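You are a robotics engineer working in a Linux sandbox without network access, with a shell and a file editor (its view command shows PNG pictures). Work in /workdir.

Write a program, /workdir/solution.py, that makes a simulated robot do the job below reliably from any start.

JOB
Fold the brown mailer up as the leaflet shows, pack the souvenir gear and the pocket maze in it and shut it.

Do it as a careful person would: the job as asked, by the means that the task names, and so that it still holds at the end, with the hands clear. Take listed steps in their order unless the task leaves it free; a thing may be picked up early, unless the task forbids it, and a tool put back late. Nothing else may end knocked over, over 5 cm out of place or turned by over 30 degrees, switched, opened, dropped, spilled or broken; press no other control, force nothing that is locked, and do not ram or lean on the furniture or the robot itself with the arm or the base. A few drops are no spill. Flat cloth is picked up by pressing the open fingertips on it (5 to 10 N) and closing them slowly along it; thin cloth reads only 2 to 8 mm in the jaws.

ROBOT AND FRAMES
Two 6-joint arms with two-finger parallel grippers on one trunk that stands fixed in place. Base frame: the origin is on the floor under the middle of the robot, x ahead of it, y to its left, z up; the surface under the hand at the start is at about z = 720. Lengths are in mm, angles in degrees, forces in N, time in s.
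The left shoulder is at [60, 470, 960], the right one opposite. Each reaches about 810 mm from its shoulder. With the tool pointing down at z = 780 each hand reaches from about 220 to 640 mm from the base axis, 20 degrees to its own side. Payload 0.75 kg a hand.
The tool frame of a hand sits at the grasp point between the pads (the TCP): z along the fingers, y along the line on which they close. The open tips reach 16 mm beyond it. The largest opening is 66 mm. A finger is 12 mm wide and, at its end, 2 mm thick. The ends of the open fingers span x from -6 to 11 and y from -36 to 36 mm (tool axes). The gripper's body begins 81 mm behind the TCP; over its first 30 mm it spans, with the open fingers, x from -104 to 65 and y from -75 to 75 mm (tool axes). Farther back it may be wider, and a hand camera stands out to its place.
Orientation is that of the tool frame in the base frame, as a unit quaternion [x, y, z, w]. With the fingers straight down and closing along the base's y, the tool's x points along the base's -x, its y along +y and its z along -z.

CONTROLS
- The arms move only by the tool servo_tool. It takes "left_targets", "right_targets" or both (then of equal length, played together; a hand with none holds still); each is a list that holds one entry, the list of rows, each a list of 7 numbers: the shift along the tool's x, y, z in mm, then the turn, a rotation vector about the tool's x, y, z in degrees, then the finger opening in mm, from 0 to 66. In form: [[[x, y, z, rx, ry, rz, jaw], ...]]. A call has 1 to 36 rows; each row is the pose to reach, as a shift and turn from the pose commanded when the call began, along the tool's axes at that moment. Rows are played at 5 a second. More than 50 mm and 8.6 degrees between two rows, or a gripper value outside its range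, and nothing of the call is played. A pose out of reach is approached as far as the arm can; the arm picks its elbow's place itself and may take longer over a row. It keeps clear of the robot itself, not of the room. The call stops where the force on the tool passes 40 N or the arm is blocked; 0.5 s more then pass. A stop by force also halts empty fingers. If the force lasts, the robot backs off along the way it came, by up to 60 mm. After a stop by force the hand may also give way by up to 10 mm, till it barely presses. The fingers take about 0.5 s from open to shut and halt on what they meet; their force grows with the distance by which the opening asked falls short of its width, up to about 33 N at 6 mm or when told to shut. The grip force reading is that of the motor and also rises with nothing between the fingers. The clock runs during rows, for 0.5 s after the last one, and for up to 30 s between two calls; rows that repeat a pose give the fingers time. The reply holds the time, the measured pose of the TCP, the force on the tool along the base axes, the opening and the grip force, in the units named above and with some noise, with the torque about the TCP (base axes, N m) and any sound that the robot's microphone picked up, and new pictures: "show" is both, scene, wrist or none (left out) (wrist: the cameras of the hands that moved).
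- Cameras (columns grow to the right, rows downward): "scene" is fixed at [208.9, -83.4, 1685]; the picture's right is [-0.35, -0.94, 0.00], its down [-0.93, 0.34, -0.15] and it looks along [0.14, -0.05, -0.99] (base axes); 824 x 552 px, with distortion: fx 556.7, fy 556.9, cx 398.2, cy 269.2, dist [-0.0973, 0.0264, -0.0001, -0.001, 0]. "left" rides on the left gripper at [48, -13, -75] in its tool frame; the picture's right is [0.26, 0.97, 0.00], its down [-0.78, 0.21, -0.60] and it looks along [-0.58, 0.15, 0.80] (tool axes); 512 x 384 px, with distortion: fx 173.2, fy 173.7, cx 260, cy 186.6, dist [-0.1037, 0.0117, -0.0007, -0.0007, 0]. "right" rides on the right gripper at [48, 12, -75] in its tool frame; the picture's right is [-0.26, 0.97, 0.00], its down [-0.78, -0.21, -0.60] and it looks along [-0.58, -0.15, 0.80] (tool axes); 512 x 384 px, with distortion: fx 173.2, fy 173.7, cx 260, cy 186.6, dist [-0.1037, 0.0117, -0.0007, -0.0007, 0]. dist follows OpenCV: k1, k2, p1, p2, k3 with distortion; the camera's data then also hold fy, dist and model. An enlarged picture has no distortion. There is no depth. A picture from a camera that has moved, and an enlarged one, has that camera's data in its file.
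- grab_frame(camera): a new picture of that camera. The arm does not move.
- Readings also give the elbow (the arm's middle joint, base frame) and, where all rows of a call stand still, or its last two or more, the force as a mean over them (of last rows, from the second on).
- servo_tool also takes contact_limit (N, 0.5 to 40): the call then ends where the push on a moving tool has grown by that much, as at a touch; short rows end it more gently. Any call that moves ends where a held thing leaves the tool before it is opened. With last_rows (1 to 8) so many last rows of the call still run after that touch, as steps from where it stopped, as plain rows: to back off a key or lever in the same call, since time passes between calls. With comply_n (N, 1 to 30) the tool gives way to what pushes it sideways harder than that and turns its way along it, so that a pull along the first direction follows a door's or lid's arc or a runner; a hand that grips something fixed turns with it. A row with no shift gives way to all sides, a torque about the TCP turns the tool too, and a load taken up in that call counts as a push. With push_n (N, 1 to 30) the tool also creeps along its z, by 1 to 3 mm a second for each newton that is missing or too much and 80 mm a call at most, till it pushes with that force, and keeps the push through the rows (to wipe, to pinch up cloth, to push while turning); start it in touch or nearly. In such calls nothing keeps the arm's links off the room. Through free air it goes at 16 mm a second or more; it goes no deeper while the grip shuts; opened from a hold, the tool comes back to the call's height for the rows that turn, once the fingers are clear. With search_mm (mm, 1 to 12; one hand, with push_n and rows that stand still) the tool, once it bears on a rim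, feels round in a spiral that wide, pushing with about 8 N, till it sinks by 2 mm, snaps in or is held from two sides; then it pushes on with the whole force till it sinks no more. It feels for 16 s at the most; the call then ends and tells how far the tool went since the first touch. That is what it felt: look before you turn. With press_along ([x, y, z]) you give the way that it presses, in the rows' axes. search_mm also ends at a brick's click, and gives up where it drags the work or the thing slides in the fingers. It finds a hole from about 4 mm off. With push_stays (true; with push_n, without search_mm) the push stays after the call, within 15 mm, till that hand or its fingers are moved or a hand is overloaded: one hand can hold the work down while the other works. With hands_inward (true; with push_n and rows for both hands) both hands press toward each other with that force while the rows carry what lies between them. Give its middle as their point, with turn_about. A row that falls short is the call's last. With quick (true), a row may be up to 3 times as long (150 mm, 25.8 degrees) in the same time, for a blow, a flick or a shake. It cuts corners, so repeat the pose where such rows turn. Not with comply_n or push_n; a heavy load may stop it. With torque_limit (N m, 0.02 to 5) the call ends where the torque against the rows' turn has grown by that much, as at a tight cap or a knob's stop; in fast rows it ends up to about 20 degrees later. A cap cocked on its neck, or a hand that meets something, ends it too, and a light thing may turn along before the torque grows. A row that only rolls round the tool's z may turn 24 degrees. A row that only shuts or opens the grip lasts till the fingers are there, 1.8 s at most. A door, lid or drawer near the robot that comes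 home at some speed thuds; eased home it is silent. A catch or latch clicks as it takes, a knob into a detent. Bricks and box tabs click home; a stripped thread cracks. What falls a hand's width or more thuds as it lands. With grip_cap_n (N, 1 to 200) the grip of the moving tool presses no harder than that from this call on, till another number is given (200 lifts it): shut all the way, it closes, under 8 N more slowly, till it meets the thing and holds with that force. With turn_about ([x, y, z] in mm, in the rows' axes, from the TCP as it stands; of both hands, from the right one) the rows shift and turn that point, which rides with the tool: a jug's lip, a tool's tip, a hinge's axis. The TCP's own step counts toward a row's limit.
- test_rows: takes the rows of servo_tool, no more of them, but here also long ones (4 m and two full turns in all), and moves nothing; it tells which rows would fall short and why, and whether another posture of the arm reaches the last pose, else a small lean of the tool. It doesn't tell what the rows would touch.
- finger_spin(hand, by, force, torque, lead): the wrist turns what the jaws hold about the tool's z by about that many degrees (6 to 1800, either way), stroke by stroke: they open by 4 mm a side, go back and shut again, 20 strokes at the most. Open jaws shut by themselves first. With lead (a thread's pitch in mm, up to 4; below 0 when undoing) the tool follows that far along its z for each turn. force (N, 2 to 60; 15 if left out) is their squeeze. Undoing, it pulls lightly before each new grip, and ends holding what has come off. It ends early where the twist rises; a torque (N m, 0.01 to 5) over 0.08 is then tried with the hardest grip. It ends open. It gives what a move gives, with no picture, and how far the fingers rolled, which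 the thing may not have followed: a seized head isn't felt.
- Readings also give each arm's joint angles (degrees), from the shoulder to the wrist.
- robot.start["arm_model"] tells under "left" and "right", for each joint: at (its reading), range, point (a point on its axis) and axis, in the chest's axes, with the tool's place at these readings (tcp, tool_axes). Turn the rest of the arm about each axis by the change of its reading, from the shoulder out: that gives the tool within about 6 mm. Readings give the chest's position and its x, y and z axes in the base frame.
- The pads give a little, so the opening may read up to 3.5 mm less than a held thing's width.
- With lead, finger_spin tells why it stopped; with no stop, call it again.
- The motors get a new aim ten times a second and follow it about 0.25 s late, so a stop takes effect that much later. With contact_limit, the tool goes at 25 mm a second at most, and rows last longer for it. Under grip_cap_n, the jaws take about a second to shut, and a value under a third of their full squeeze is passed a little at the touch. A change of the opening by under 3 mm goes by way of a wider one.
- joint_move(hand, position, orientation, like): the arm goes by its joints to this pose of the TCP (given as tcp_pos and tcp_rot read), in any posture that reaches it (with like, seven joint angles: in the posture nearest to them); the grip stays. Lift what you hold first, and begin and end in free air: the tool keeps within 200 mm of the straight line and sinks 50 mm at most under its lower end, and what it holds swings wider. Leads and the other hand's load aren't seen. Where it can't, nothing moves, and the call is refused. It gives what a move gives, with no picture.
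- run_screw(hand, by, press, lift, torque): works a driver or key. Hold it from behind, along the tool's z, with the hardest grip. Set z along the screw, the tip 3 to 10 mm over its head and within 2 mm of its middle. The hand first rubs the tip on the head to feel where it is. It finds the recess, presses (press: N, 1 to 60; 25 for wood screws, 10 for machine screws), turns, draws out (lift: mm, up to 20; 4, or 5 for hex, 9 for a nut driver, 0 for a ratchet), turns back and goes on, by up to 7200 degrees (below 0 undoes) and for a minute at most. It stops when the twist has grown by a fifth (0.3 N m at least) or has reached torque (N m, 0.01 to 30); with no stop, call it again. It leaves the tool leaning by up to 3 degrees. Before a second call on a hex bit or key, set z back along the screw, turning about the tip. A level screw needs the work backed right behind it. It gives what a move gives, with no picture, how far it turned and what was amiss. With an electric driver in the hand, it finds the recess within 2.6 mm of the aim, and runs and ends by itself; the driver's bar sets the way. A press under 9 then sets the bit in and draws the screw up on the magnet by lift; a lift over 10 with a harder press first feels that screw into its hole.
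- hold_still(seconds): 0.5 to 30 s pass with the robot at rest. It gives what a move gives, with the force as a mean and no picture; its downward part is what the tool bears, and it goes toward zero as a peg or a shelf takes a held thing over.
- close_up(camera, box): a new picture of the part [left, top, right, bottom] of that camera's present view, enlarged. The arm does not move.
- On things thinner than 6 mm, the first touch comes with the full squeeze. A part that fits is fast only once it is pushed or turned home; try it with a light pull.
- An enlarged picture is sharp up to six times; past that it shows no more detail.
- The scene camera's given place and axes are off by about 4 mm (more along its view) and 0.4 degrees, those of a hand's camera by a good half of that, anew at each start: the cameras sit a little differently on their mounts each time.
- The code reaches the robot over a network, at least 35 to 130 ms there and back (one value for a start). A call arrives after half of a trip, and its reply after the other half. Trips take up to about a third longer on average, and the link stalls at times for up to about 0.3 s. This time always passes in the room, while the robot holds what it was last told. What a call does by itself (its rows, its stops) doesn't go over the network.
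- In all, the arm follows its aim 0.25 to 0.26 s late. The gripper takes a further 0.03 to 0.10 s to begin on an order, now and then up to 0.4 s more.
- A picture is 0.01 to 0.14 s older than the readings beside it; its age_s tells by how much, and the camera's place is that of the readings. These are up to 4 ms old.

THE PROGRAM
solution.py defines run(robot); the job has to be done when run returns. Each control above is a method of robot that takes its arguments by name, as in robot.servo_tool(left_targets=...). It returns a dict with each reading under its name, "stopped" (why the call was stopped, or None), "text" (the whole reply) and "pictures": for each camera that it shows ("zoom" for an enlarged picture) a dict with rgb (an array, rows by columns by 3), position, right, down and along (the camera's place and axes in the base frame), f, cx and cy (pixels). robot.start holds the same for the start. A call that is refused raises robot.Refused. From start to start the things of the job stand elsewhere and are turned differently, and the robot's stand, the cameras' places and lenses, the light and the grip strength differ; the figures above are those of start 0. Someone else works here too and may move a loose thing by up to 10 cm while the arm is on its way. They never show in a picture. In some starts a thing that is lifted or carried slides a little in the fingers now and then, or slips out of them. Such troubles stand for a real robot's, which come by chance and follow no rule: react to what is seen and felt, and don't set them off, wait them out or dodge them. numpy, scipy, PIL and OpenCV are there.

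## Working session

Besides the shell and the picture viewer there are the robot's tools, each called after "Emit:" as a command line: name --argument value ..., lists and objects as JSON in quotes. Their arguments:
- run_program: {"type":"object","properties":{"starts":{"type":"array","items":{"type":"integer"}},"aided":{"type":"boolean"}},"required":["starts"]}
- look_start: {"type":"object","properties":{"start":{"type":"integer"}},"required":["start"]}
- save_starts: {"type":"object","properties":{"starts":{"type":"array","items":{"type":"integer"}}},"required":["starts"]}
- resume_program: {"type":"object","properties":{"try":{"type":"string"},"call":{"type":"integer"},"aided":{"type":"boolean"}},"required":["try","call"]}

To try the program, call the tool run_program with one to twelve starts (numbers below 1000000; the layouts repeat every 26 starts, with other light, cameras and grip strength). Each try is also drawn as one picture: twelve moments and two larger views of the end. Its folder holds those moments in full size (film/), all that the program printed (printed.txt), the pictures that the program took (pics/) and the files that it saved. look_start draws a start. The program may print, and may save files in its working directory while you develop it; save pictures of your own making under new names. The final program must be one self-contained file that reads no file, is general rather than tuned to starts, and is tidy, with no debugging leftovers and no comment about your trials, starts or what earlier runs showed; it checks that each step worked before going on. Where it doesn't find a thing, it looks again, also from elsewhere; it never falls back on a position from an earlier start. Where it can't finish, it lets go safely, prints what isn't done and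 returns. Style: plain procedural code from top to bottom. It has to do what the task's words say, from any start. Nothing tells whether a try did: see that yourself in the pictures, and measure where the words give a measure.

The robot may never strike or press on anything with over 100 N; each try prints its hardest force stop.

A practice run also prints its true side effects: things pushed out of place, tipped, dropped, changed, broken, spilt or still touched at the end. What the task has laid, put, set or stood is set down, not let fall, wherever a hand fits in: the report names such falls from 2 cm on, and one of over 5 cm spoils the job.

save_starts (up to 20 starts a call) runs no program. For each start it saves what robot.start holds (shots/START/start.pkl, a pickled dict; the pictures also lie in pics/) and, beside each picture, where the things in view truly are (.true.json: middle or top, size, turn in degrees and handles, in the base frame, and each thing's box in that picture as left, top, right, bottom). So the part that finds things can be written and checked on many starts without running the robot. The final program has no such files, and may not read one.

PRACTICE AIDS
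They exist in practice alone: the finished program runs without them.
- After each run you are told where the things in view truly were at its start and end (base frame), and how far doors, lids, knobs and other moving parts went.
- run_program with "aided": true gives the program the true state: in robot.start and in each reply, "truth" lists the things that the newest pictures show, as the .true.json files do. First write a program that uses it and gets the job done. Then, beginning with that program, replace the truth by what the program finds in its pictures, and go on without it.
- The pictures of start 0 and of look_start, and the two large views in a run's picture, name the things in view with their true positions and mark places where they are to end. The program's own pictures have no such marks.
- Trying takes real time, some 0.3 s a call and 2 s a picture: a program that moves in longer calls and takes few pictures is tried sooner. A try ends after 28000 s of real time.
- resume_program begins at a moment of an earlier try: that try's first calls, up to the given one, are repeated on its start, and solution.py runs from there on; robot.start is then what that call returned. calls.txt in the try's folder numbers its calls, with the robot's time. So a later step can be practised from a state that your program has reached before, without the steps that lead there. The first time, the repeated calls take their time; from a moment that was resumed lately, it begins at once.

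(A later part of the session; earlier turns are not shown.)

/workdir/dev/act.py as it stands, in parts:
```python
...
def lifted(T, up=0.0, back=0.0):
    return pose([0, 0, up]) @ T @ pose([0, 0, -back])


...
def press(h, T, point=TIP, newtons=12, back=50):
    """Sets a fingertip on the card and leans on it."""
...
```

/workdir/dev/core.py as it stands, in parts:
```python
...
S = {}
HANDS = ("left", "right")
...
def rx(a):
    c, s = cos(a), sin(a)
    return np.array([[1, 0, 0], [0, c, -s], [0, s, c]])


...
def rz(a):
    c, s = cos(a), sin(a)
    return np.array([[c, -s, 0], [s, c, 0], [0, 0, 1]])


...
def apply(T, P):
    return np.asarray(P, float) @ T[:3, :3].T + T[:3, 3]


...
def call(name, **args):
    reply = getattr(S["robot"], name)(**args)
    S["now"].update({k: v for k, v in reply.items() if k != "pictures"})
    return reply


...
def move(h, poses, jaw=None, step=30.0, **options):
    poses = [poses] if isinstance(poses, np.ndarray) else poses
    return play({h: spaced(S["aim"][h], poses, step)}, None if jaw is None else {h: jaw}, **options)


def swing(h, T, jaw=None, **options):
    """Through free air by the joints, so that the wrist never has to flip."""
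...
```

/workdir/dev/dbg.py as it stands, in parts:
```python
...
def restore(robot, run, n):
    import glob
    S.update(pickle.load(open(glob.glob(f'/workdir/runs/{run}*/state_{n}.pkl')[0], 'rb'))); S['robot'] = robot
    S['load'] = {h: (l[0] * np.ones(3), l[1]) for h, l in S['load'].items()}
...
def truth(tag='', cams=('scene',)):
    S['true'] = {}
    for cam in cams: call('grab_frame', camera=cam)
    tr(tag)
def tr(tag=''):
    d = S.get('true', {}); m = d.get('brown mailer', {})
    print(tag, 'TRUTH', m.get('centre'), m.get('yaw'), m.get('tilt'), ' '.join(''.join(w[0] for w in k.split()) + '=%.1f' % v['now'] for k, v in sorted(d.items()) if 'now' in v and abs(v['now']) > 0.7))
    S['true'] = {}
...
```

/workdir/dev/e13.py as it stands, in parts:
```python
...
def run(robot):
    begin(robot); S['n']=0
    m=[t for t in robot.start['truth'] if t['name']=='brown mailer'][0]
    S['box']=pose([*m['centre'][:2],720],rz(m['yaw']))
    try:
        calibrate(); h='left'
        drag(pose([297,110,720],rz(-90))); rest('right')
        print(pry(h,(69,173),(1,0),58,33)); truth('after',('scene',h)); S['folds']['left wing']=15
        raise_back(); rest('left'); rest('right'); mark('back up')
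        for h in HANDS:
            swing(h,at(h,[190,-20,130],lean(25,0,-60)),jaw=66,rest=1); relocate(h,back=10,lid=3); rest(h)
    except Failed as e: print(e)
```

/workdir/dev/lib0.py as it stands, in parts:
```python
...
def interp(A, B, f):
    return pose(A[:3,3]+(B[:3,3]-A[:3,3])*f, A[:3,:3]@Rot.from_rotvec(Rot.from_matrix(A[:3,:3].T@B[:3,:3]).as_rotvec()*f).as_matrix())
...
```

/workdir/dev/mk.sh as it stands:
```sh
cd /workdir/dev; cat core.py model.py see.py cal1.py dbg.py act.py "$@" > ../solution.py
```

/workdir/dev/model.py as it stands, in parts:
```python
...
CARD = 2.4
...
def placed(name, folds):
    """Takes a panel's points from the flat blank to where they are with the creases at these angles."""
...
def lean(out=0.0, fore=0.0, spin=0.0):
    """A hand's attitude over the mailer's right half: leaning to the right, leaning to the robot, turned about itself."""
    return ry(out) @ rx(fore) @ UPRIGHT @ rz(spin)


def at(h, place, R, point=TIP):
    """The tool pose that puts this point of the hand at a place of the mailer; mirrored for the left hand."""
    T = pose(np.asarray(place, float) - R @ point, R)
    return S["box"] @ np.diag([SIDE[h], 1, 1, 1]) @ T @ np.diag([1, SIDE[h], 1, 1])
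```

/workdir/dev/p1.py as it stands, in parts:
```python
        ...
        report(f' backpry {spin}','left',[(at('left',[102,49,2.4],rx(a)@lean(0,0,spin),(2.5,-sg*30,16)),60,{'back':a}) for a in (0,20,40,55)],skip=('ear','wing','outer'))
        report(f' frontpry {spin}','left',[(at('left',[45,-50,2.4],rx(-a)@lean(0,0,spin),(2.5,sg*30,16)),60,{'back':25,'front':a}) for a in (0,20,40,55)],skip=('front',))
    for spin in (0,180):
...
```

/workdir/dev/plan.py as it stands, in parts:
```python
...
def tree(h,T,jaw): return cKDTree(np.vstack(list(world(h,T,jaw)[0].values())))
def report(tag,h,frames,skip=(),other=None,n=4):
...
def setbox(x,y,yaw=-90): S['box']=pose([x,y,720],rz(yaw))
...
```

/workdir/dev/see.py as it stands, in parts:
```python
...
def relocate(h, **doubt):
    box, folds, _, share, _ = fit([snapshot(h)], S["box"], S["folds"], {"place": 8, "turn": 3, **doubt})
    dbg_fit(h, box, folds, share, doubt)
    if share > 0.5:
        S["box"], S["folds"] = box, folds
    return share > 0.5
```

Emit:
run_program --starts '[23]' --aided true

```text
start 23: the program ran to its end; ended at 166 s after 76 calls; force stops 0; side effects: none; picture: runs/032_start23/film.png
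truly, at the start (base frame, mm): brown mailer middle [297.0, -27.0, 721.0], turned -95.0 degrees; souvenir gear middle [378.0, -250.0, 728.0], turned -75.0 degrees; brown mailer inside top [301.0, -27.0, 723.0], turned -95.0 degrees; pocket maze middle [591.0, -198.0, 728.0], turned 14.0 degrees; brown mailer left outer wall middle [308.0, 91.0, 721.0], turned to -0.0 degrees (shut 90.0, open 0.0); brown mailer left back ear middle [387.0, 73.0, 721.0], turned to 0.0 degrees (shut 90.0, open 0.0); brown mailer left wall top middle [311.0, 123.0, 721.0], turned to 0.0 degrees (shut 90.0, open 0.0); brown mailer left inner wall middle [314.0, 156.0, 721.0], turned to 0.0 degrees (shut 90.0, open 0.0); brown mailer back wall middle [379.0, -34.0, 721.0], turned to -0.0 degrees (shut 90.0, open 0.0); brown mailer left front ear middle [227.0, 88.0, 721.0], turned to -0.0 degrees (shut 90.0, open 0.0); brown mailer left lid wing middle [468.0, 56.0, 721.0], turned to 0.0 degrees (shut 90.0, open 0.0); brown mailer front wall middle [216.0, -19.0, 721.0], turned to 0.0 degrees (shut 90.0, open 0.0); brown mailer lid middle [459.0, -42.0, 721.0], turned to -0.0 degrees (shut 90.0, open 0.0); brown mailer right lid wing middle [450.0, -140.0, 721.0], turned to 0.0 degrees (shut 90.0, open 0.0); brown mailer right back ear middle [367.0, -142.0, 721.0], turned to 0.0 degrees (shut 90.0, open 0.0); brown mailer right inner wall middle [280.0, -209.0, 721.0], turned to 0.0 degrees (shut 90.0, open 0.0)
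truly, at the end (base frame, mm): brown mailer middle [304.0, 103.0, 721.0], turned -94.0 degrees; souvenir gear middle [378.0, -250.0, 728.0], turned -75.0 degrees; brown mailer inside top [308.0, 103.0, 723.0], turned -94.0 degrees; pocket maze middle [591.0, -198.0, 728.0], turned 14.0 degrees; brown mailer left lid wing middle [431.0, 192.0, 808.0], turned to 15.1 degrees (shut 90.0, open 0.0); brown mailer left inner wall middle [316.0, 286.0, 722.0], turned to -0.0 degrees (shut 90.0, open 0.0); brown mailer left wall top middle [314.0, 253.0, 722.0], turned to 0.5 degrees (shut 90.0, open 0.0); brown mailer left back ear middle [382.0, 206.0, 743.0], turned to 0.2 degrees (shut 90.0, open 0.0); brown mailer left outer wall middle [312.0, 221.0, 722.0], turned to 0.3 degrees (shut 90.0, open 0.0); brown mailer left front ear middle [230.0, 216.0, 722.0], turned to 0.0 degrees (shut 90.0, open 0.0); brown mailer lid middle [429.0, 95.0, 804.0], turned to 0.8 degrees (shut 90.0, open 0.0); brown mailer tuck flap middle [479.0, 91.0, 862.0], turned to 0.3 degrees (shut 90.0, open 0.0); brown mailer back wall middle [376.0, 98.0, 744.0], turned to 48.2 degrees (shut 90.0, open 0.0); purple plug middle [400.0, 468.0, 728.0], turned -90.0 degrees; brown mailer front wall middle [222.0, 108.0, 722.0], turned to 0.6 degrees (shut 90.0, open 0.0); brown mailer right inner wall middle [291.0, -80.0, 722.0], turned to -0.0 degrees (shut 90.0, open 0.0)
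truly, parts that move: brown mailer left outer wall turns from 90 (shut) to 0 (open) degrees: -0 at the start, -0.1 to 0.3 on the way, 0.3 at the end; brown mailer left back ear turns from 90 (shut) to 0 (open) degrees: 0 at the start, 0 to 0.2 on the way, 0.2 at the end; brown mailer left wall top turns from 90 (shut) to 0 (open) degrees: 0 at the start, 0 to 0.6 on the way, 0.5 at the end; brown mailer left inner wall turns from 90 (shut) to 0 (open) degrees: 0 at the start, 0 to 0 on the way, -0 at the end; brown mailer back wall turns from 90 (shut) to 0 (open) degrees: -0 at the start, -0.1 to 107.2 on the way, 48.2 at the end; brown mailer left front ear turns from 90 (shut) to 0 (open) degrees: -0 at the start, -0 to -0 on the way, 0 at the end; brown mailer left lid wing turns from 90 (shut) to 0 (open) degrees: 0 at the start, 0 to 36.8 on the way, 15.1 at the end; brown mailer front wall turns from 90 (shut) to 0 (open) degrees: 0 at the start, 0 to 0.6 on the way, 0.6 at the end
1.0 0.96 0.98 0.98 0.88 0.99 1.0 0.91 1.0 0.95 0.92 0.94 calib 12 1.3605776042373707 [ 0.1  0.5 -0.4 -0.2 -0.1 -3.3  0.3  0.9 -4.3 -0.1  0.2  0.2  0.4  0.4 -0.5 -1.5  0.9  0.3  1.2 -1.9  1.2 -0.  -0.  -0.   0.4 -0.2 -0.7] [296.8 -27.3 720. ]
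  fit left 0.92 [302.3 106.8] -91.5 moved [3.2 5.3] 
shut j57.0 g5.9 F[-2.  -3.4 20.6] TRUTH [302.0, 106.0, 722.0] -91.0 0 rwt=0.8
firm j56.8 g12.3 F[-5.1 -7.1 23.1] TRUTH [302.0, 106.0, 722.0] -91.0 0 llw=1.3
rolled j47.5 g8.4 F[ -9.6 -10.3  22.9] TRUTH [302.0, 106.0, 722.0] -91.0 0 llw=36.7
True
after TRUTH [301.0, 103.0, 722.0] -92.0 0 llw=14.4
top TRUTH [304.0, 102.0, 722.0] -94.0 0 bw=107.2 llw=16.1 l=6.8 rwt=0.8
after TRUTH [304.0, 103.0, 721.0] -94.0 0 bw=48.2 llw=15.1 rwt=0.8
MARK back up call 70 t 151.9
  fit left 0.93 [304.3 104. ] -94.4 moved [2.8 2. ] b=48.7 l=2.0
  fit right 0.98 [303.9 101.5] -94.2 moved [ 2.5 -0.3] b=46.8 l=2.4
```

```bash
cd /workdir/dev; cat > e14.py <<'E'
def fork(h,a,u,r,tilt,under,jaw=66):
    return at(h,apply(placed('back',{'back':a}),[u,52.4+r,-under]),rx(a*.5)@lean(tilt,0,0),(2.5,-jaw/2,16))
def run(robot):
    restore(robot,'032',70)
    try:
        S['folds']['back']=48; h='left'
        swing(h,at(h,[190,-20,130],lean(25,0,-60)),jaw=66,rest=1); relocate(h,back=10,lid=3)
        press('right',at('right',[68,-34,CARD],lean(45,5,0)),newtons=24)
        swing(h,lifted(fork(h,40,72,110,83,0),20,110)); move(h,lifted(fork(h,40,72,110,83,0),0,100)); move(h,fork(h,40,72,110,83,0)); truth('in')
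        def go(a0,a1): move(h,[fork(h,a,72,110,83,0) for a in np.linspace(a0,a1,int(abs(a1-a0)/4)+1)],show='both'); tr('at %d'%a1)
        for hold in (0,5,25):
            go(40,108)
            if hold: call('hold_still',seconds=hold); truth('held %d'%hold)
            go(108,76); go(76,60); go(60,44); call('hold_still',seconds=3); truth('rest')
    except Failed as e: print(e)
E
sh mk.sh e14.py
```

```text
(no output)
```

Emit:
resume_program --try "032_start23" --call 70 --aided true

```text
start 23: the program ran to its end; ended at 240 s after 32 calls; force stops 0; side effects: mailer is still touched; picture: runs/033_start23/film.png
truly, at the start (base frame, mm): brown mailer middle [297.0, -27.0, 721.0], turned -95.0 degrees; souvenir gear middle [378.0, -250.0, 728.0], turned -75.0 degrees; brown mailer inside top [301.0, -27.0, 723.0], turned -95.0 degrees; pocket maze middle [591.0, -198.0, 728.0], turned 14.0 degrees; brown mailer left outer wall middle [308.0, 91.0, 721.0], turned to -0.0 degrees (shut 90.0, open 0.0); brown mailer left back ear middle [387.0, 73.0, 721.0], turned to 0.0 degrees (shut 90.0, open 0.0); brown mailer left wall top middle [311.0, 123.0, 721.0], turned to 0.0 degrees (shut 90.0, open 0.0); brown mailer left inner wall middle [314.0, 156.0, 721.0], turned to 0.0 degrees (shut 90.0, open 0.0); brown mailer back wall middle [379.0, -34.0, 721.0], turned to -0.0 degrees (shut 90.0, open 0.0); brown mailer left front ear middle [227.0, 88.0, 721.0], turned to -0.0 degrees (shut 90.0, open 0.0); brown mailer left lid wing middle [468.0, 56.0, 721.0], turned to 0.0 degrees (shut 90.0, open 0.0); brown mailer front wall middle [216.0, -19.0, 721.0], turned to 0.0 degrees (shut 90.0, open 0.0); brown mailer lid middle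 [459.0, -42.0, 721.0], turned to -0.0 degrees (shut 90.0, open 0.0); brown mailer right lid wing middle [450.0, -140.0, 721.0], turned to 0.0 degrees (shut 90.0, open 0.0); brown mailer right back ear middle [367.0, -142.0, 721.0], turned to 0.0 degrees (shut 90.0, open 0.0); brown mailer right inner wall middle [280.0, -209.0, 721.0], turned to 0.0 degrees (shut 90.0, open 0.0)
truly, at the end (base frame, mm): brown mailer middle [303.0, 106.0, 721.0], turned -93.0 degrees; souvenir gear middle [378.0, -250.0, 728.0], turned -75.0 degrees; brown mailer inside top [307.0, 106.0, 723.0], turned -93.0 degrees; pocket maze middle [591.0, -198.0, 728.0], turned 14.0 degrees; brown mailer left lid wing middle [411.0, 198.0, 820.0], turned to 14.5 degrees (shut 90.0, open 0.0); brown mailer right outer wall middle [297.0, -12.0, 722.0], turned to 0.2 degrees (shut 90.0, open 0.0); brown mailer right front ear middle [217.0, 3.0, 722.0], turned to 0.1 degrees (shut 90.0, open 0.0); brown mailer right wall top middle [295.0, -44.0, 722.0], turned to 0.6 degrees (shut 90.0, open 0.0); brown mailer lid middle [410.0, 100.0, 817.0], turned to 1.1 degrees (shut 90.0, open 0.0); brown mailer front wall middle [222.0, 111.0, 722.0], turned to 0.3 degrees (shut 90.0, open 0.0); brown mailer tuck flap middle [447.0, 99.0, 884.0], turned to 0.4 degrees (shut 90.0, open 0.0); brown mailer right back ear middle [364.0, -5.0, 746.0], turned to 0.1 degrees (shut 90.0, open 0.0); brown mailer left back ear middle [375.0, 210.0, 746.0], turned to 0.3 degrees (shut 90.0, open 0.0); brown mailer right inner wall middle [293.0, -77.0, 722.0], turned to -0.0 degrees (shut 90.0, open 0.0); brown mailer back wall middle [371.0, 103.0, 747.0], turned to 59.8 degrees (shut 90.0, open 0.0); brown mailer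 right lid wing middle [405.0, 2.0, 817.0], turned to 0.1 degrees (shut 90.0, open 0.0)
truly, parts that move: brown mailer left outer wall turns from 90 (shut) to 0 (open) degrees: -0 at the start, -0.1 to 0.2 on the way, 0.2 at the end; brown mailer left back ear turns from 90 (shut) to 0 (open) degrees: 0 at the start, 0 to 0.3 on the way, 0.3 at the end; brown mailer left wall top turns from 90 (shut) to 0 (open) degrees: 0 at the start, 0 to 0.6 on the way, 0.5 at the end; brown mailer left inner wall turns from 90 (shut) to 0 (open) degrees: 0 at the start, 0 to 0 on the way, -0 at the end; brown mailer back wall turns from 90 (shut) to 0 (open) degrees: -0 at the start, -0.2 to 108.8 on the way, 59.8 at the end; brown mailer left front ear turns from 90 (shut) to 0 (open) degrees: -0 at the start, -0 to 0.1 on the way, 0.1 at the end; brown mailer left lid wing turns from 90 (shut) to 0 (open) degrees: 0 at the start, 0 to 35.8 on the way, 14.5 at the end; brown mailer front wall turns from 90 (shut) to 0 (open) degrees: 0 at the start, 0 to 0.3 on the way, 0.3 at the end
  fit left 0.92 [303.2 104.7] -93.9 moved [2.1 1. ] b=47.4 l=1.5
in TRUTH [303.0, 104.0, 721.0] -93.0 0 bw=47.5 llw=14.6 l=0.8
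at 108 TRUTH [303.0, 104.0, 721.0] -93.0 0 bw=106.3 llw=14.6 l=3.7
at 76 TRUTH [303.0, 105.0, 721.0] -93.0 0 bw=77.0 llw=14.6 l=3.1
at 60 TRUTH [303.0, 105.0, 721.0] -93.0 0 bw=61.9 llw=14.6 l=1.8
at 44 TRUTH [303.0, 105.0, 721.0] -93.0 0 bw=52.3 llw=14.6 l=1.0
rest TRUTH [303.0, 105.0, 721.0] -93.0 0 bw=52.3 llw=14.6 l=1.0
at 108 TRUTH [303.0, 105.0, 721.0] -93.0 0 bw=106.6 llw=14.6 l=3.5
held 5 TRUTH [303.0, 105.0, 721.0] -93.0 0 bw=107.4 llw=14.6 l=3.5
at 76 TRUTH [303.0, 105.0, 721.0] -93.0 0 bw=77.8 llw=14.6 l=2.7
at 60 TRUTH [303.0, 106.0, 721.0] -93.0 0 bw=62.3 llw=14.6 l=1.4
at 44 TRUTH [303.0, 106.0, 721.0] -93.0 0 bw=58.1 llw=14.6 l=1.1
rest TRUTH [303.0, 106.0, 721.0] -93.0 0 bw=58.1 llw=14.6 l=1.1
at 108 TRUTH [303.0, 106.0, 721.0] -93.0 0 bw=107.0 llw=14.6 l=3.2
held 25 TRUTH [303.0, 106.0, 721.0] -93.0 0 bw=108.8 llw=14.5 l=3.2
at 76 TRUTH [303.0, 106.0, 721.0] -93.0 0 bw=77.4 llw=14.5 l=2.5
at 60 TRUTH [303.0, 106.0, 721.0] -93.0 0 bw=62.0 llw=14.5 l=1.3
at 44 TRUTH [303.0, 106.0, 721.0] -93.0 0 bw=59.8 llw=14.5 l=1.1
rest TRUTH [303.0, 106.0, 721.0] -93.0 0 bw=59.8 llw=14.5 l=1.1
```

```bash
cd /workdir/dev
cat > p3.py <<'E'
from plan import *
def arc(h,name,a,along,R,r,over,jaw,folds={}):
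    pass
for x,y in ((340,30),(350,30),(340,50)):
    setbox(x,y); print('box',x,y)
    F={'back':48,'left wing':15}
    for hh in HANDS: report(' drag',hh,[(at(hh,[130,-10,2.4],lean(30,0,0)),0,F)],skip=('outer','top'))
    for spin in (90,-90):
        sg=np.sign(lean(0,0,spin)[1,1])
        report(f' frontpry {spin}','left',[(at('left',[50,-49.5,2.4],rx(-a)@lean(0,0,spin),(2.5,sg*30,16)),60,{**F,'front':a}) for a in (0,20,33)],skip=('front',))
        H=at('right',[62,15,2.4],lean(40,0,0)); t=tree('right',H,0)
        fr=[]
        for a in (14,40,70,100,130):
            R=rx(np.interp(a,[70,130],[8,0]))@lean(0,0,spin); e=apply(placed('front',{'front':a}),[50,-111.8 if a<80 else -102,0])
            fr.append((at('left',e,R,(2.5,-sg*33,7 if a<80 else 16)),66,{**F,'front':a}))
        report(f' frontpush {spin}','left',fr,skip=('front',),other=t)
    report(' holder','right',[(H,0,{**F,'front':a}) for a in (0,90,130)],skip=('outer',))
    H=at('right',[140,-10,2.4],lean(35,0,0)); t=tree('right',H,0)
    report(' holder2','right',[(H,0,{**F,'front':85,'back':a,'lid':5}) for a in (50,90,110,125,135)],skip=('outer','top'))
    for out,yaw,spin in ((55,25,0),(60,20,0),(65,10,0),(60,20,-45),(60,20,45)):
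        report(f' back2 {out} {yaw} {spin}','left',[(at('left',apply(placed('back',{'back':a}),[62,165,-3]),rz(yaw)@lean(out,0,spin)),0,{**F,'front':85,'back':a}) for a in (40,70,100,135)],skip=('lid',),other=t,n=5)
E
python3 p3.py
```

```text
box 340 30
 drag q5 25; rail-table 45; d405-left wing 48; q3 50; | q3 [122. 122.] q4 [76. 76.] q5min 24.0 q6 [-34. -34.]
 drag q5 22; rail-table 45; rail-right inner 50; d405-right wing 53; | q3 [113. 113.] q4 [68. 68.] q5min 23.0 q6 [-19. -19.]
 frontpry 90 q6 12; rail-platform 16; q2 36; rail-back 45; | q3 [99. 78.] q4 [ 0. 26.] q5min 43.0 q6 [153. 128.]
 frontpush 90 q6 0; rail-platform 3; tip-back 29; finger-lid 39; | q3 [102.  85.] q4 [-12.   0.] q5min 39.0 q6 [165. 143.]
 frontpry -90 rail-platform 16; q2 34; q5max 45; rail-back 45; | q3 [98. 77.] q4 [-0. 26.] q5min 43.0 q6 [-27. -51.]
 frontpush -90 rail-platform 3; d405-other 26; tip-back 29; finger-lid 39; | q3 [101.  84.] q4 [-11.  -0.] q5min 40.0 q6 [-15. -37.]
 holder finger-right front ear 5; d405-right wing 5; finger-front 6; cam-right front ear 13; | q3 [101. 101.] q4 [82. 82.] q5min 27.0 q6 [-29. -29.]
 holder2 rail-right wing 4; finger-right back ear 21; q5 27; finger-right wing 28; | q3 [117. 117.] q4 [86. 86.] q5min 26.0 q6 [-38. -38.]
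 back2 55 25 0 finger-left wing 0; tip-left wing 1; finger-tuck 7; q2 20; stretch 35; | q3 [ 63. 109.] q4 [58. 73.] q5min 58.0 q6 [-27. -47.]
 back2 60 20 0 finger-left wing 0; finger-tuck 11; q2 22; tip-front 34; tip-left front ear 38; | q3 [ 69. 113.] q4 [66. 83.] q5min 58.0 q6 [-31. -53.]
 back2 65 10 0 finger-left wing 0; finger-tuck 17; q2 29; finger-front 32; finger-left front ear 34; | q3 [ 80. 120.] q4 [ 79. 100.] q5min 58.0 q6 [-39. -64.]
 back2 60 20 -45 finger-left wing 0; finger-tuck 11; q2 23; tip-front 34; tip-left front ear 39; | q3 [ 69. 113.] q4 [66. 83.] q5min 58.0 q6 [-76. -98.]
 back2 60 20 45 finger-left wing 0; finger-tuck 12; q2 22; tip-front 37; stretch 41; | q3 [ 69. 113.] q4 [66. 83.] q5min 59.0 q6 [14. -9.]
box 350 30
 drag q5 26; rail-table 45; d405-left wing 48; rail-left inner 50; | q3 [121. 121.] q4 [73. 73.] q5min 25.0 q6 [-32. -32.]
 drag q5 24; rail-table 45; rail-right inner 50; d405-right wing 53; | q3 [112. 112.] q4 [66. 66.] q5min 24.0 q6 [-17. -17.]
 frontpry 90 q6 14; rail-platform 26; q2 33; q5max 44; | q3 [98. 76.] q4 [ 0. 25.] q5min 43.0 q6 [151. 128.]
 frontpush 90 q6 2; rail-platform 13; tip-back 29; finger-lid 39; | q3 [101.  83.] q4 [-11.   0.] q5min 39.0 q6 [163. 142.]
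 frontpry -90 rail-platform 26; q2 32; q5max 43; rail-back 45; | q3 [97. 74.] q4 [-0. 25.] q5min 44.0 q6 [-28. -51.]
 frontpush -90 rail-platform 13; d405-other 26; tip-back 29; finger-lid 39; | q3 [100.  82.] q4 [-11.  -0.] q5min 40.0 q6 [-17. -38.]
 holder finger-right front ear 5; d405-right wing 5; finger-front 6; cam-right front ear 13; | q3 [99. 99.] q4 [80. 80.] q5min 28.0 q6 [-26. -26.]
 holder2 rail-right wing 4; finger-right back ear 21; q5 28; finger-right wing 28; | q3 [115. 115.] q4 [82. 82.] q5min 26.0 q6 [-36. -36.]
 back2 55 25 0 finger-left wing 0; tip-left wing 1; finger-tuck 7; q2 16; stretch 30; | q3 [ 58. 107.] q4 [58. 72.] q5min 59.0 q6 [-25. -45.]
 back2 60 20 0 finger-left wing 0; finger-tuck 11; q2 18; tip-front 34; stretch 37; | q3 [ 65. 111.] q4 [65. 82.] q5min 59.0 q6 [-29. -52.]
 back2 65 10 0 finger-left wing 0; finger-tuck 17; q2 26; finger-front 32; finger-left front ear 34; | q3 [ 77. 118.] q4 [78. 98.] q5min 58.0 q6 [-37. -62.]
 back2 60 20 -45 finger-left wing 0; finger-tuck 11; q2 19; tip-front 34; stretch 37; | q3 [ 65. 111.] q4 [65. 82.] q5min 59.0 q6 [-74. -97.]
 back2 60 20 45 finger-left wing 0; finger-tuck 12; q2 18; tip-front 37; stretch 37; | q3 [ 65. 111.] q4 [65. 82.] q5min 59.0 q6 [16. -7.]
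box 340 50
 drag q5 26; rail-table 45; q3 47; d405-left wing 48; | q3 [125. 125.] q4 [78. 78.] q5min 25.0 q6 [-39. -39.]
 drag q5 22; rail-table 45; rail-right inner 50; d405-right wing 53; | q3 [110. 110.] q4 [65. 65.] q5min 23.0 q6 [-13. -13.]
 frontpry 90 q6 14; rail-platform 16; q2 40; rail-back 45; | q3 [104.  83.] q4 [ 0. 25.] q5min 40.0 q6 [151. 126.]
 frontpush 90 q6 1; rail-platform 3; tip-back 29; finger-lid 39; | q3 [107.  90.] q4 [-12.   0.] q5min 36.0 q6 [164. 142.]
 frontpry -90 rail-platform 16; q2 39; rail-back 45; q5max 47; | q3 [103.  82.] q4 [-0. 25.] q5min 41.0 q6 [-28. -53.]
 frontpush -90 rail-platform 3; d405-other 26; tip-back 29; finger-lid 39; | q3 [106.  89.] q4 [-12.  -0.] q5min 37.0 q6 [-16. -38.]
 holder finger-right front ear 5; d405-right wing 5; finger-front 6; cam-right front ear 13; | q3 [98. 98.] q4 [79. 79.] q5min 27.0 q6 [-23. -23.]
 holder2 rail-right wing 4; finger-right back ear 21; q5 25; finger-right wing 28; | q3 [114. 114.] q4 [83. 83.] q5min 25.0 q6 [-34. -34.]
 back2 55 25 0 finger-left wing 0; tip-left wing 1; finger-tuck 7; q2 23; tip-front 35; | q3 [ 66. 111.] q4 [58. 73.] q5min 59.0 q6 [-29. -49.]
 back2 60 20 0 finger-left wing 0; finger-tuck 11; q2 25; tip-front 34; tip-left front ear 38; | q3 [ 71. 115.] q4 [66. 82.] q5min 60.0 q6 [-33. -55.]
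 back2 65 10 0 finger-left wing 0; finger-tuck 17; q2 31; finger-front 32; finger-left front ear 34; | q3 [ 82. 123.] q4 [78. 98.] q5min 60.0 q6 [-40. -65.]
 back2 60 20 -45 finger-left wing 0; finger-tuck 11; q2 25; tip-front 34; tip-left front ear 39; | q3 [ 72. 115.] q4 [66. 82.] q5min 60.0 q6 [ -78. -100.]
 back2 60 20 45 finger-left wing 0; finger-tuck 12; q2 24; tip-front 37; tip-left front ear 42; | q3 [ 72. 115.] q4 [66. 82.] q5min 60.0 q6 [ 12. -11.]
```

```bash
cd /workdir; ls; ls dev; cat dev/mk.sh
```

```text
dev
pics
runs
shots
solution.py
start0
act.py
cal.pkl
cal0.py
cal1.py
core.py
dbg.py
e1.py
e10.py
e11.py
e12.py
e13.py
e14.py
e2.py
e3.py
e4.py
e5.py
e6.py
e7.py
e8.py
e9.py
lib0.py
mk.sh
model.py
p1.py
p2.py
p3.py
plan.py
see.py
show.py
t1.py
t2.py
t3.py
t4.py
t5.py
t6.py
t7.py
t8.py
u.py
vis0.py
cd /workdir/dev; cat core.py model.py see.py cal1.py dbg.py act.py "$@" > ../solution.py
```

```bash
cd /workdir/dev; cat core.py model.py
```

```text
import cv2
import numpy as np
from scipy.optimize import least_squares
from scipy.spatial.transform import Rotation

S = {}
HANDS = ("left", "right")
SIDE = {"left": -1, "right": 1}
OTHER = {"left": "right", "right": "left"}
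TABLE = 720.0


# ---------------------------------------------------------------- poses

def sin(a):
    return np.sin(np.radians(a))


def cos(a):
    return np.cos(np.radians(a))


def rx(a):
    c, s = cos(a), sin(a)
    return np.array([[1, 0, 0], [0, c, -s], [0, s, c]])


def ry(a):
    c, s = cos(a), sin(a)
    return np.array([[c, 0, s], [0, 1, 0], [-s, 0, c]])


def rz(a):
    c, s = cos(a), sin(a)
    return np.array([[c, -s, 0], [s, c, 0], [0, 0, 1]])


def pose(p, R=np.eye(3)):
    T = np.eye(4)
    T[:3, :3] = R
    T[:3, 3] = p
    return T


def inv(T):
    return pose(-T[:3, :3].T @ T[:3, 3], T[:3, :3].T)


def apply(T, P):
    return np.asarray(P, float) @ T[:3, :3].T + T[:3, 3]


def rotvec(R):
    return np.degrees(cv2.Rodrigues(np.ascontiguousarray(R))[0].ravel())


def turn(v):
    return cv2.Rodrigues(np.radians(np.asarray(v, float)))[0]


def nudge(x):
    return pose(x[:3], turn(x[3:6]))


def unit(v):
    v = np.asarray(v, float)
    return v / np.linalg.norm(v)


def axes(z, y):
    z = unit(z)
    y = unit(np.asarray(y, float) - z * (np.asarray(y, float) @ z))
    return np.stack([np.cross(y, z), y, z], 1)


def blend(A, B, f):
    return pose(A[:3, 3] + (B[:3, 3] - A[:3, 3]) * f, A[:3, :3] @ turn(rotvec(A[:3, :3].T @ B[:3, :3]) * f))


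def gap(A, B):
    return np.linalg.norm(A[:3, 3] - B[:3, 3]), np.linalg.norm(rotvec(A[:3, :3].T @ B[:3, :3]))


# ---------------------------------------------------------------- arm model

FLANGE = ry(90)
WRIST = 199.7
LOW = np.array([-170, -100, 12, -168, 3, -168])
HIGH = np.array([170, 68, 172, 168, 121, 168])
GIVE = np.array([0.14, 0.26, 0.14, 0.5, 0.4, 0.5])


def chain(h, q):
    s = SIDE[h]
    shoulder = np.array([60, -470.0 * s, 960])
    R1 = rz(s * q[0])
    R2 = R1 @ ry(q[1])
    R3 = R2 @ ry(q[2] - 90)
    R4 = R3 @ rx(s * q[3])
    R5 = R4 @ ry(q[4])
    R6 = R5 @ rx(s * q[5])
    elbow = shoulder + R2 @ [60, 0, 300]
    wrist = elbow + R3[:, 0] * 300
    points = np.array([shoulder, shoulder, elbow, wrist, wrist, wrist])
    pins = np.array([s * R1[:, 2], R2[:, 1], R3[:, 1], s * R4[:, 0], R5[:, 1], s * R6[:, 0]])
    return pose(wrist + R6[:, 0] * WRIST, R6 @ FLANGE), points, pins


def forward(h, q):
    return chain(h, q)[0]


def solve(h, T):
    """Joint angles for a tool pose; None if it is out of reach."""
    s = SIDE[h]
    w = T[:3, 3] - WRIST * T[:3, 2] - [60, -470.0 * s, 960]
    r, upper = np.hypot(w[0], w[1]), np.hypot(60, 300)
    d = np.hypot(r, w[2])
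    if not 60 < d < upper + 298:
        return None
    q1 = np.degrees(np.arctan2(w[1], w[0]))
    lean = np.degrees(np.arctan2(r, w[2]) - np.arccos((upper ** 2 + d * d - 300 ** 2) / (2 * upper * d)))
    q2 = lean - np.degrees(np.arctan2(60, 300))
    q3 = (np.degrees(np.arctan2(r - upper * sin(lean), w[2] - upper * cos(lean))) - q2) % 360
    W = (rz(q1) @ ry(q2 + q3 - 90)).T @ T[:3, :3] @ FLANGE.T
    q4, q5, q6 = np.arctan2(W[1, 0], -W[2, 0]), np.arccos(np.clip(W[0, 0], -1, 1)), np.arctan2(W[0, 1], W[0, 2])
    return np.r_[s * q1, q2, q3, np.degrees([s * q4, q5, s * q6])]


def reachable(h, T, margin=0.0):
    q = solve(h, T)
    return q is not None and bool(np.all(q > LOW + margin) and np.all(q < HIGH - margin))


def lead(h, q, way, load):
    """How far each joint's command has to lie off its angle to move it that way: friction, sag and a push downward."""
    T, points, pins = chain(h, q)

    def torque(centre, force, n=6):
        return (np.cross((centre - points) * 1e-3, force) * pins).sum(1) * (np.arange(6) < n)

    g = np.array([0, 0, -9.81])
    weight = (torque((points[1] + points[2]) / 2, 0.8 * g, 2) + torque(0.4 * points[2] + 0.6 * points[3], 0.9 * g, 3)
              + torque(points[3] + 90 * T[:3, 2] - 15 * T[:3, 0], g))
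    push = torque(apply(T, load[1]), load[0])
    friction = np.array([0.135, 0.42, 0.235, 0.17, 0.25, 0.22])
    friction += (np.abs(weight) + np.abs(weight - push)) / 2 * [0, 0.085, 0.064, 0.05, 0.2, 0]
    sag = np.array([0.02, -0.38, -0.08, 0, -0.05, 0]) - weight * [0, 0.12, 0.057, 0.9, 0.37, 0.5]
    trim = S["trim"][h]
    return sag + GIVE * push + trim.mean(0) + way * (friction + (trim[0] - trim[1]) / 2)


# ---------------------------------------------------------------- moving

def call(name, **args):
    reply = getattr(S["robot"], name)(**args)
    S["now"].update({k: v for k, v in reply.items() if k != "pictures"})
    return reply


def reading(h):
    return pose(S["now"][h + "_tcp_pos"], Rotation.from_quat(S["now"][h + "_tcp_rot"]).as_matrix())


def joints(h):
    q = np.delete(np.array(S["now"][h + "_joint angles"], float), 2)
    T, points, pins = chain(h, q)
    J = np.cross(pins, T[:3, 3] - points).T * np.pi / 180
    return q + J.T @ np.linalg.solve(J @ J.T + 2 * np.eye(3), reading(h)[:3, 3] - T[:3, 3])


def tool(h):
    """Where the tool truly is, by the calibrated joints."""
    return forward(h, joints(h) + S["offset"][h])


def jump(h, T):
    """Free move by the joints; it also fixes the commanded pose."""
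    q = solve(h, T) - S["offset"][h]
    C = forward(h, q)
    call("joint_move", hand=h, position=C[:3, 3].tolist(),
         orientation=Rotation.from_matrix(C[:3, :3]).as_quat().tolist(), like=np.insert(q, 2, 0).tolist())
    S["command"][h], S["aim"][h], S["way"][h], S["goal"][h] = C, T, np.zeros(6), q


def spaced(first, poses, step, twist=7.0):
    out = []
    for T in poses:
        d, a = gap(first, T)
        n = max(1, int(np.ceil(max(d / step, a / twist) - 1e-6)))
        out += [blend(first, T, (i + 1) / n) for i in range(n)]
        first = T
    return out


def commands(h, path):
    """Commanded poses that take the arm truly along the path; also the joints and ways they end in."""
    q, way, out, load = joints(h), S["way"][h].copy(), [], S["load"][h]
    if np.any(load[0]) and S["goal"].get(h) is not None:
        q = S["goal"][h]
    for T in path:
        if not reachable(h, T):
            raise Failed(f"a pose is out of the {h} hand's reach")
        goal = solve(h, T) - S["offset"][h]
        if np.abs(goal - q).max() > 60:
            raise Failed(f"the {h} wrist would have to flip")
        moved = np.abs(goal - q) > 0.04
        new = np.where(moved, np.sign(goal - q), way)
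        out.append([])
        if new[1] != way[1] and np.abs(goal - q)[:3].max() < 1.5:
            out[-1].append(forward(h, q + lead(h, q, new * 0.8, load)))
        q, way = np.where(moved, goal, q), new
        out[-1].append(forward(h, goal + lead(h, goal, way, load)))
    return out, q, way


def play(paths, jaws=None, rest=0, **options):
    """Runs the hands along their paths, a pose a row. Returns why it stopped, or None."""
    n = max(len(p) for p in paths.values()) + rest
    plans, openings = {}, {}
    for h, path in paths.items():
        jaw = (jaws or {}).get(h, S["jaw"][h])
        openings[h] = [jaw] * n if np.isscalar(jaw) else list(jaw) + [jaw[-1]] * (n - len(jaw))
        plans[h], S["goal"][h], S["way"][h] = commands(h, list(path) + [path[-1]] * (n - len(path)))
        S["aim"][h] = path[-1]
    rows = {h: [] for h in paths}
    last = {h: S["command"][h] for h in paths}
    for k in range(n):
        for i in range(-max(len(plans[h][k]) for h in paths), 0):
            nxt = {h: plans[h][k][i] if -i <= len(plans[h][k]) else last[h] for h in paths}
            parts = max(int(np.ceil(max(d / 48, a / 8.3, 0.1))) for d, a in (gap(last[h], nxt[h]) for h in paths))
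            for h in paths:
                rows[h] += [(blend(last[h], nxt[h], (j + 1) / parts), openings[h][k]) for j in range(parts)]
            last = nxt
    total = len(next(iter(rows.values())))
    show = options.pop("show", None)
    for k in range(0, total, 36):
        args = dict(options)
        for h in paths:
            shifts = [(inv(S["command"][h]) @ T, jaw) for T, jaw in rows[h][k:k + 36]]
            args[h + "_targets"] = [[[*D[:3, 3].tolist(), *rotvec(D[:3, :3]).tolist(), float(jaw)] for D, jaw in shifts]]
            S["command"][h], S["jaw"][h] = rows[h][k:k + 36][-1]
        if show and k + 36 >= total:
            args["show"] = show
        S["reply"] = call("servo_tool", **args)
        if S["reply"]["stopped"]:
            print("stopped:", S["reply"]["stopped"])
            for h in paths:
                S["command"][h], S["aim"][h], S["way"][h], S["goal"][h] = reading(h), tool(h), np.zeros(6), joints(h)
            return S["reply"]["stopped"]
    return None


def move(h, poses, jaw=None, step=30.0, **options):
    poses = [poses] if isinstance(poses, np.ndarray) else poses
    return play({h: spaced(S["aim"][h], poses, step)}, None if jaw is None else {h: jaw}, **options)


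def swing(h, T, jaw=None, **options):
    """Through free air by the joints, so that the wrist never has to flip."""
    if not reachable(h, T):
        raise Failed(f"a pose is out of the {h} hand's reach")
    a, b = solve(h, S["aim"][h]), solve(h, T)
    n = int(np.abs((b - a) / [4, 4, 5, 7, 7, 8]).max()) + 1
    return move(h, [forward(h, a + (b - a) * (i + 1) / n) for i in range(n)], jaw, 45, **options)


def bear(h, newtons, point=(0, 0, 16), aside=(0, 0, 0), **options):
    """Makes the hand press down, and aside, with that point of it from now on."""
    S["load"][h] = (np.array([0, 0, -newtons]) + aside, point)
    return play({h: [S["aim"][h]]}, **options)


def learn(h, gain=0.6):
    """After a move in free air: trims the leads by what the joints missed."""
    miss = np.clip(S["goal"][h] - joints(h), -0.5, 0.5) * gain
    for row, sign in ((0, 1), (1, -1)):
        S["trim"][h][row] += np.where(S["way"][h] == sign, miss, 0.4 * miss)
    S["trim"][h] = np.clip(S["trim"][h], -0.8, 0.8)


def settle(h, within=0.8, tries=3):
    for _ in range(tries):
        learn(h)
        if gap(tool(h), S["aim"][h])[0] < within:
            return
        play({h: [S["aim"][h]]})


class Failed(Exception):
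    pass


def begin(robot):
    S.update(robot=robot, now={k: v for k, v in robot.start.items() if k != "pictures"}, command={}, aim={}, way={}, goal={})
    S["offset"] = {h: np.zeros(6) for h in HANDS}
    S["trim"] = {h: np.zeros((2, 6)) for h in HANDS}
    S["folds"] = {}
    S["jaw"] = {h: 66.0 for h in HANDS}
    S["load"] = {h: (np.zeros(3), (0, 0, 16)) for h in HANDS}


# ---------------------------------------------------------------- the mailer
# Its frame: origin under the middle of the floor, u to the right, v toward the lid, w up.

CARD = 2.4


def both_sides(half):
    return half + [(-u, v) for u, v in half[::-1]]


def both_ends(half):
    return half + [(u, -v) for u, v in half[::-1]]


# name: parent, the way it points when flat, where its crease lies along that way, outline
PANELS = {
    "floor": (None, (0, 0), 0, both_sides([(88.3, -52.4), (88.3, 52.4)])),
    "front": ("floor", (0, -1), 52.4, both_sides([(5.5, -102.3), (9.5, -106.3), (11, -111.8), (85.8, -111.8), (85.8, -52.4)])),
    "back": ("floor", (0, 1), 52.4, both_sides([(85.8, 52.4), (85.8, 111.4)])),
    "lid": ("back", (0, 1), 111.4, both_sides([(78, 111.4), (78, 213)])),
    "tuck": ("lid", (0, 1), 213, both_sides([(72.5, 213), (72.5, 244.5), (70.9, 252.7), (66.2, 259.7), (59.2, 264.4), (51, 266)])),
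}
EAR = [(85, 55.5), (128.8, 55.5), (133.1, 59.8), (133.1, 94), (108, 108.3), (85, 109.7)]
SIDE_PANELS = {
    "front ear": ("front", 85, [(u, -v) for u, v in EAR[::-1]]),
    "back ear": ("back", 85, EAR),
    "wing": ("lid", 77, [(77, 114.1), (85, 115.1), (93, 118.4), (102, 124.6), (110.7, 133.6), (120.2, 146), (127, 157.5),
                         (127, 188.6), (77, 207.2)]),
    "outer": ("floor", 88.3, both_ends([(88.3, -54.3), (147.4, -54.3)])),
    "top": ("outer", 147.4, both_ends([(147.4, -50.2), (154.1, -50.2)])),
    "inner": ("top", 154.1, both_ends([(154.1, -50.2), (210.6, -47), (210.6, -38), (213.9, -35.4), (213.9, -19.6), (210.6, -17)])),
}
for hand, sign in SIDE.items():
    for part, (parent, crease, outline) in SIDE_PANELS.items():
        PANELS[f"{hand} {part}"] = (parent if parent in PANELS else f"{hand} {parent}", (sign, 0), crease,
                                    [(sign * u, v) for u, v in outline[::sign]])


def placed(name, folds):
    """Takes a panel's points from the flat blank to where they are with the creases at these angles."""
    parent, way, crease, _ = PANELS[name]
    if parent is None:
        return np.eye(4)
    pin = np.array([way[0] * crease, way[1] * crease, CARD / 2])
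    R = turn(np.array([way[1], -way[0], 0.0]) * folds.get(name, 0.0))
    return placed(parent, folds) @ pose(pin - R @ pin, R)


UPRIGHT = axes([0, 0, -1], [-1, 0, 0])
TIP = (2.5, 0, 16)


def lean(out=0.0, fore=0.0, spin=0.0):
    """A hand's attitude over the mailer's right half: leaning to the right, leaning to the robot, turned about itself."""
    return ry(out) @ rx(fore) @ UPRIGHT @ rz(spin)


def at(h, place, R, point=TIP):
    """The tool pose that puts this point of the hand at a place of the mailer; mirrored for the left hand."""
    T = pose(np.asarray(place, float) - R @ point, R)
    return S["box"] @ np.diag([SIDE[h], 1, 1, 1]) @ T @ np.diag([1, SIDE[h], 1, 1])
```

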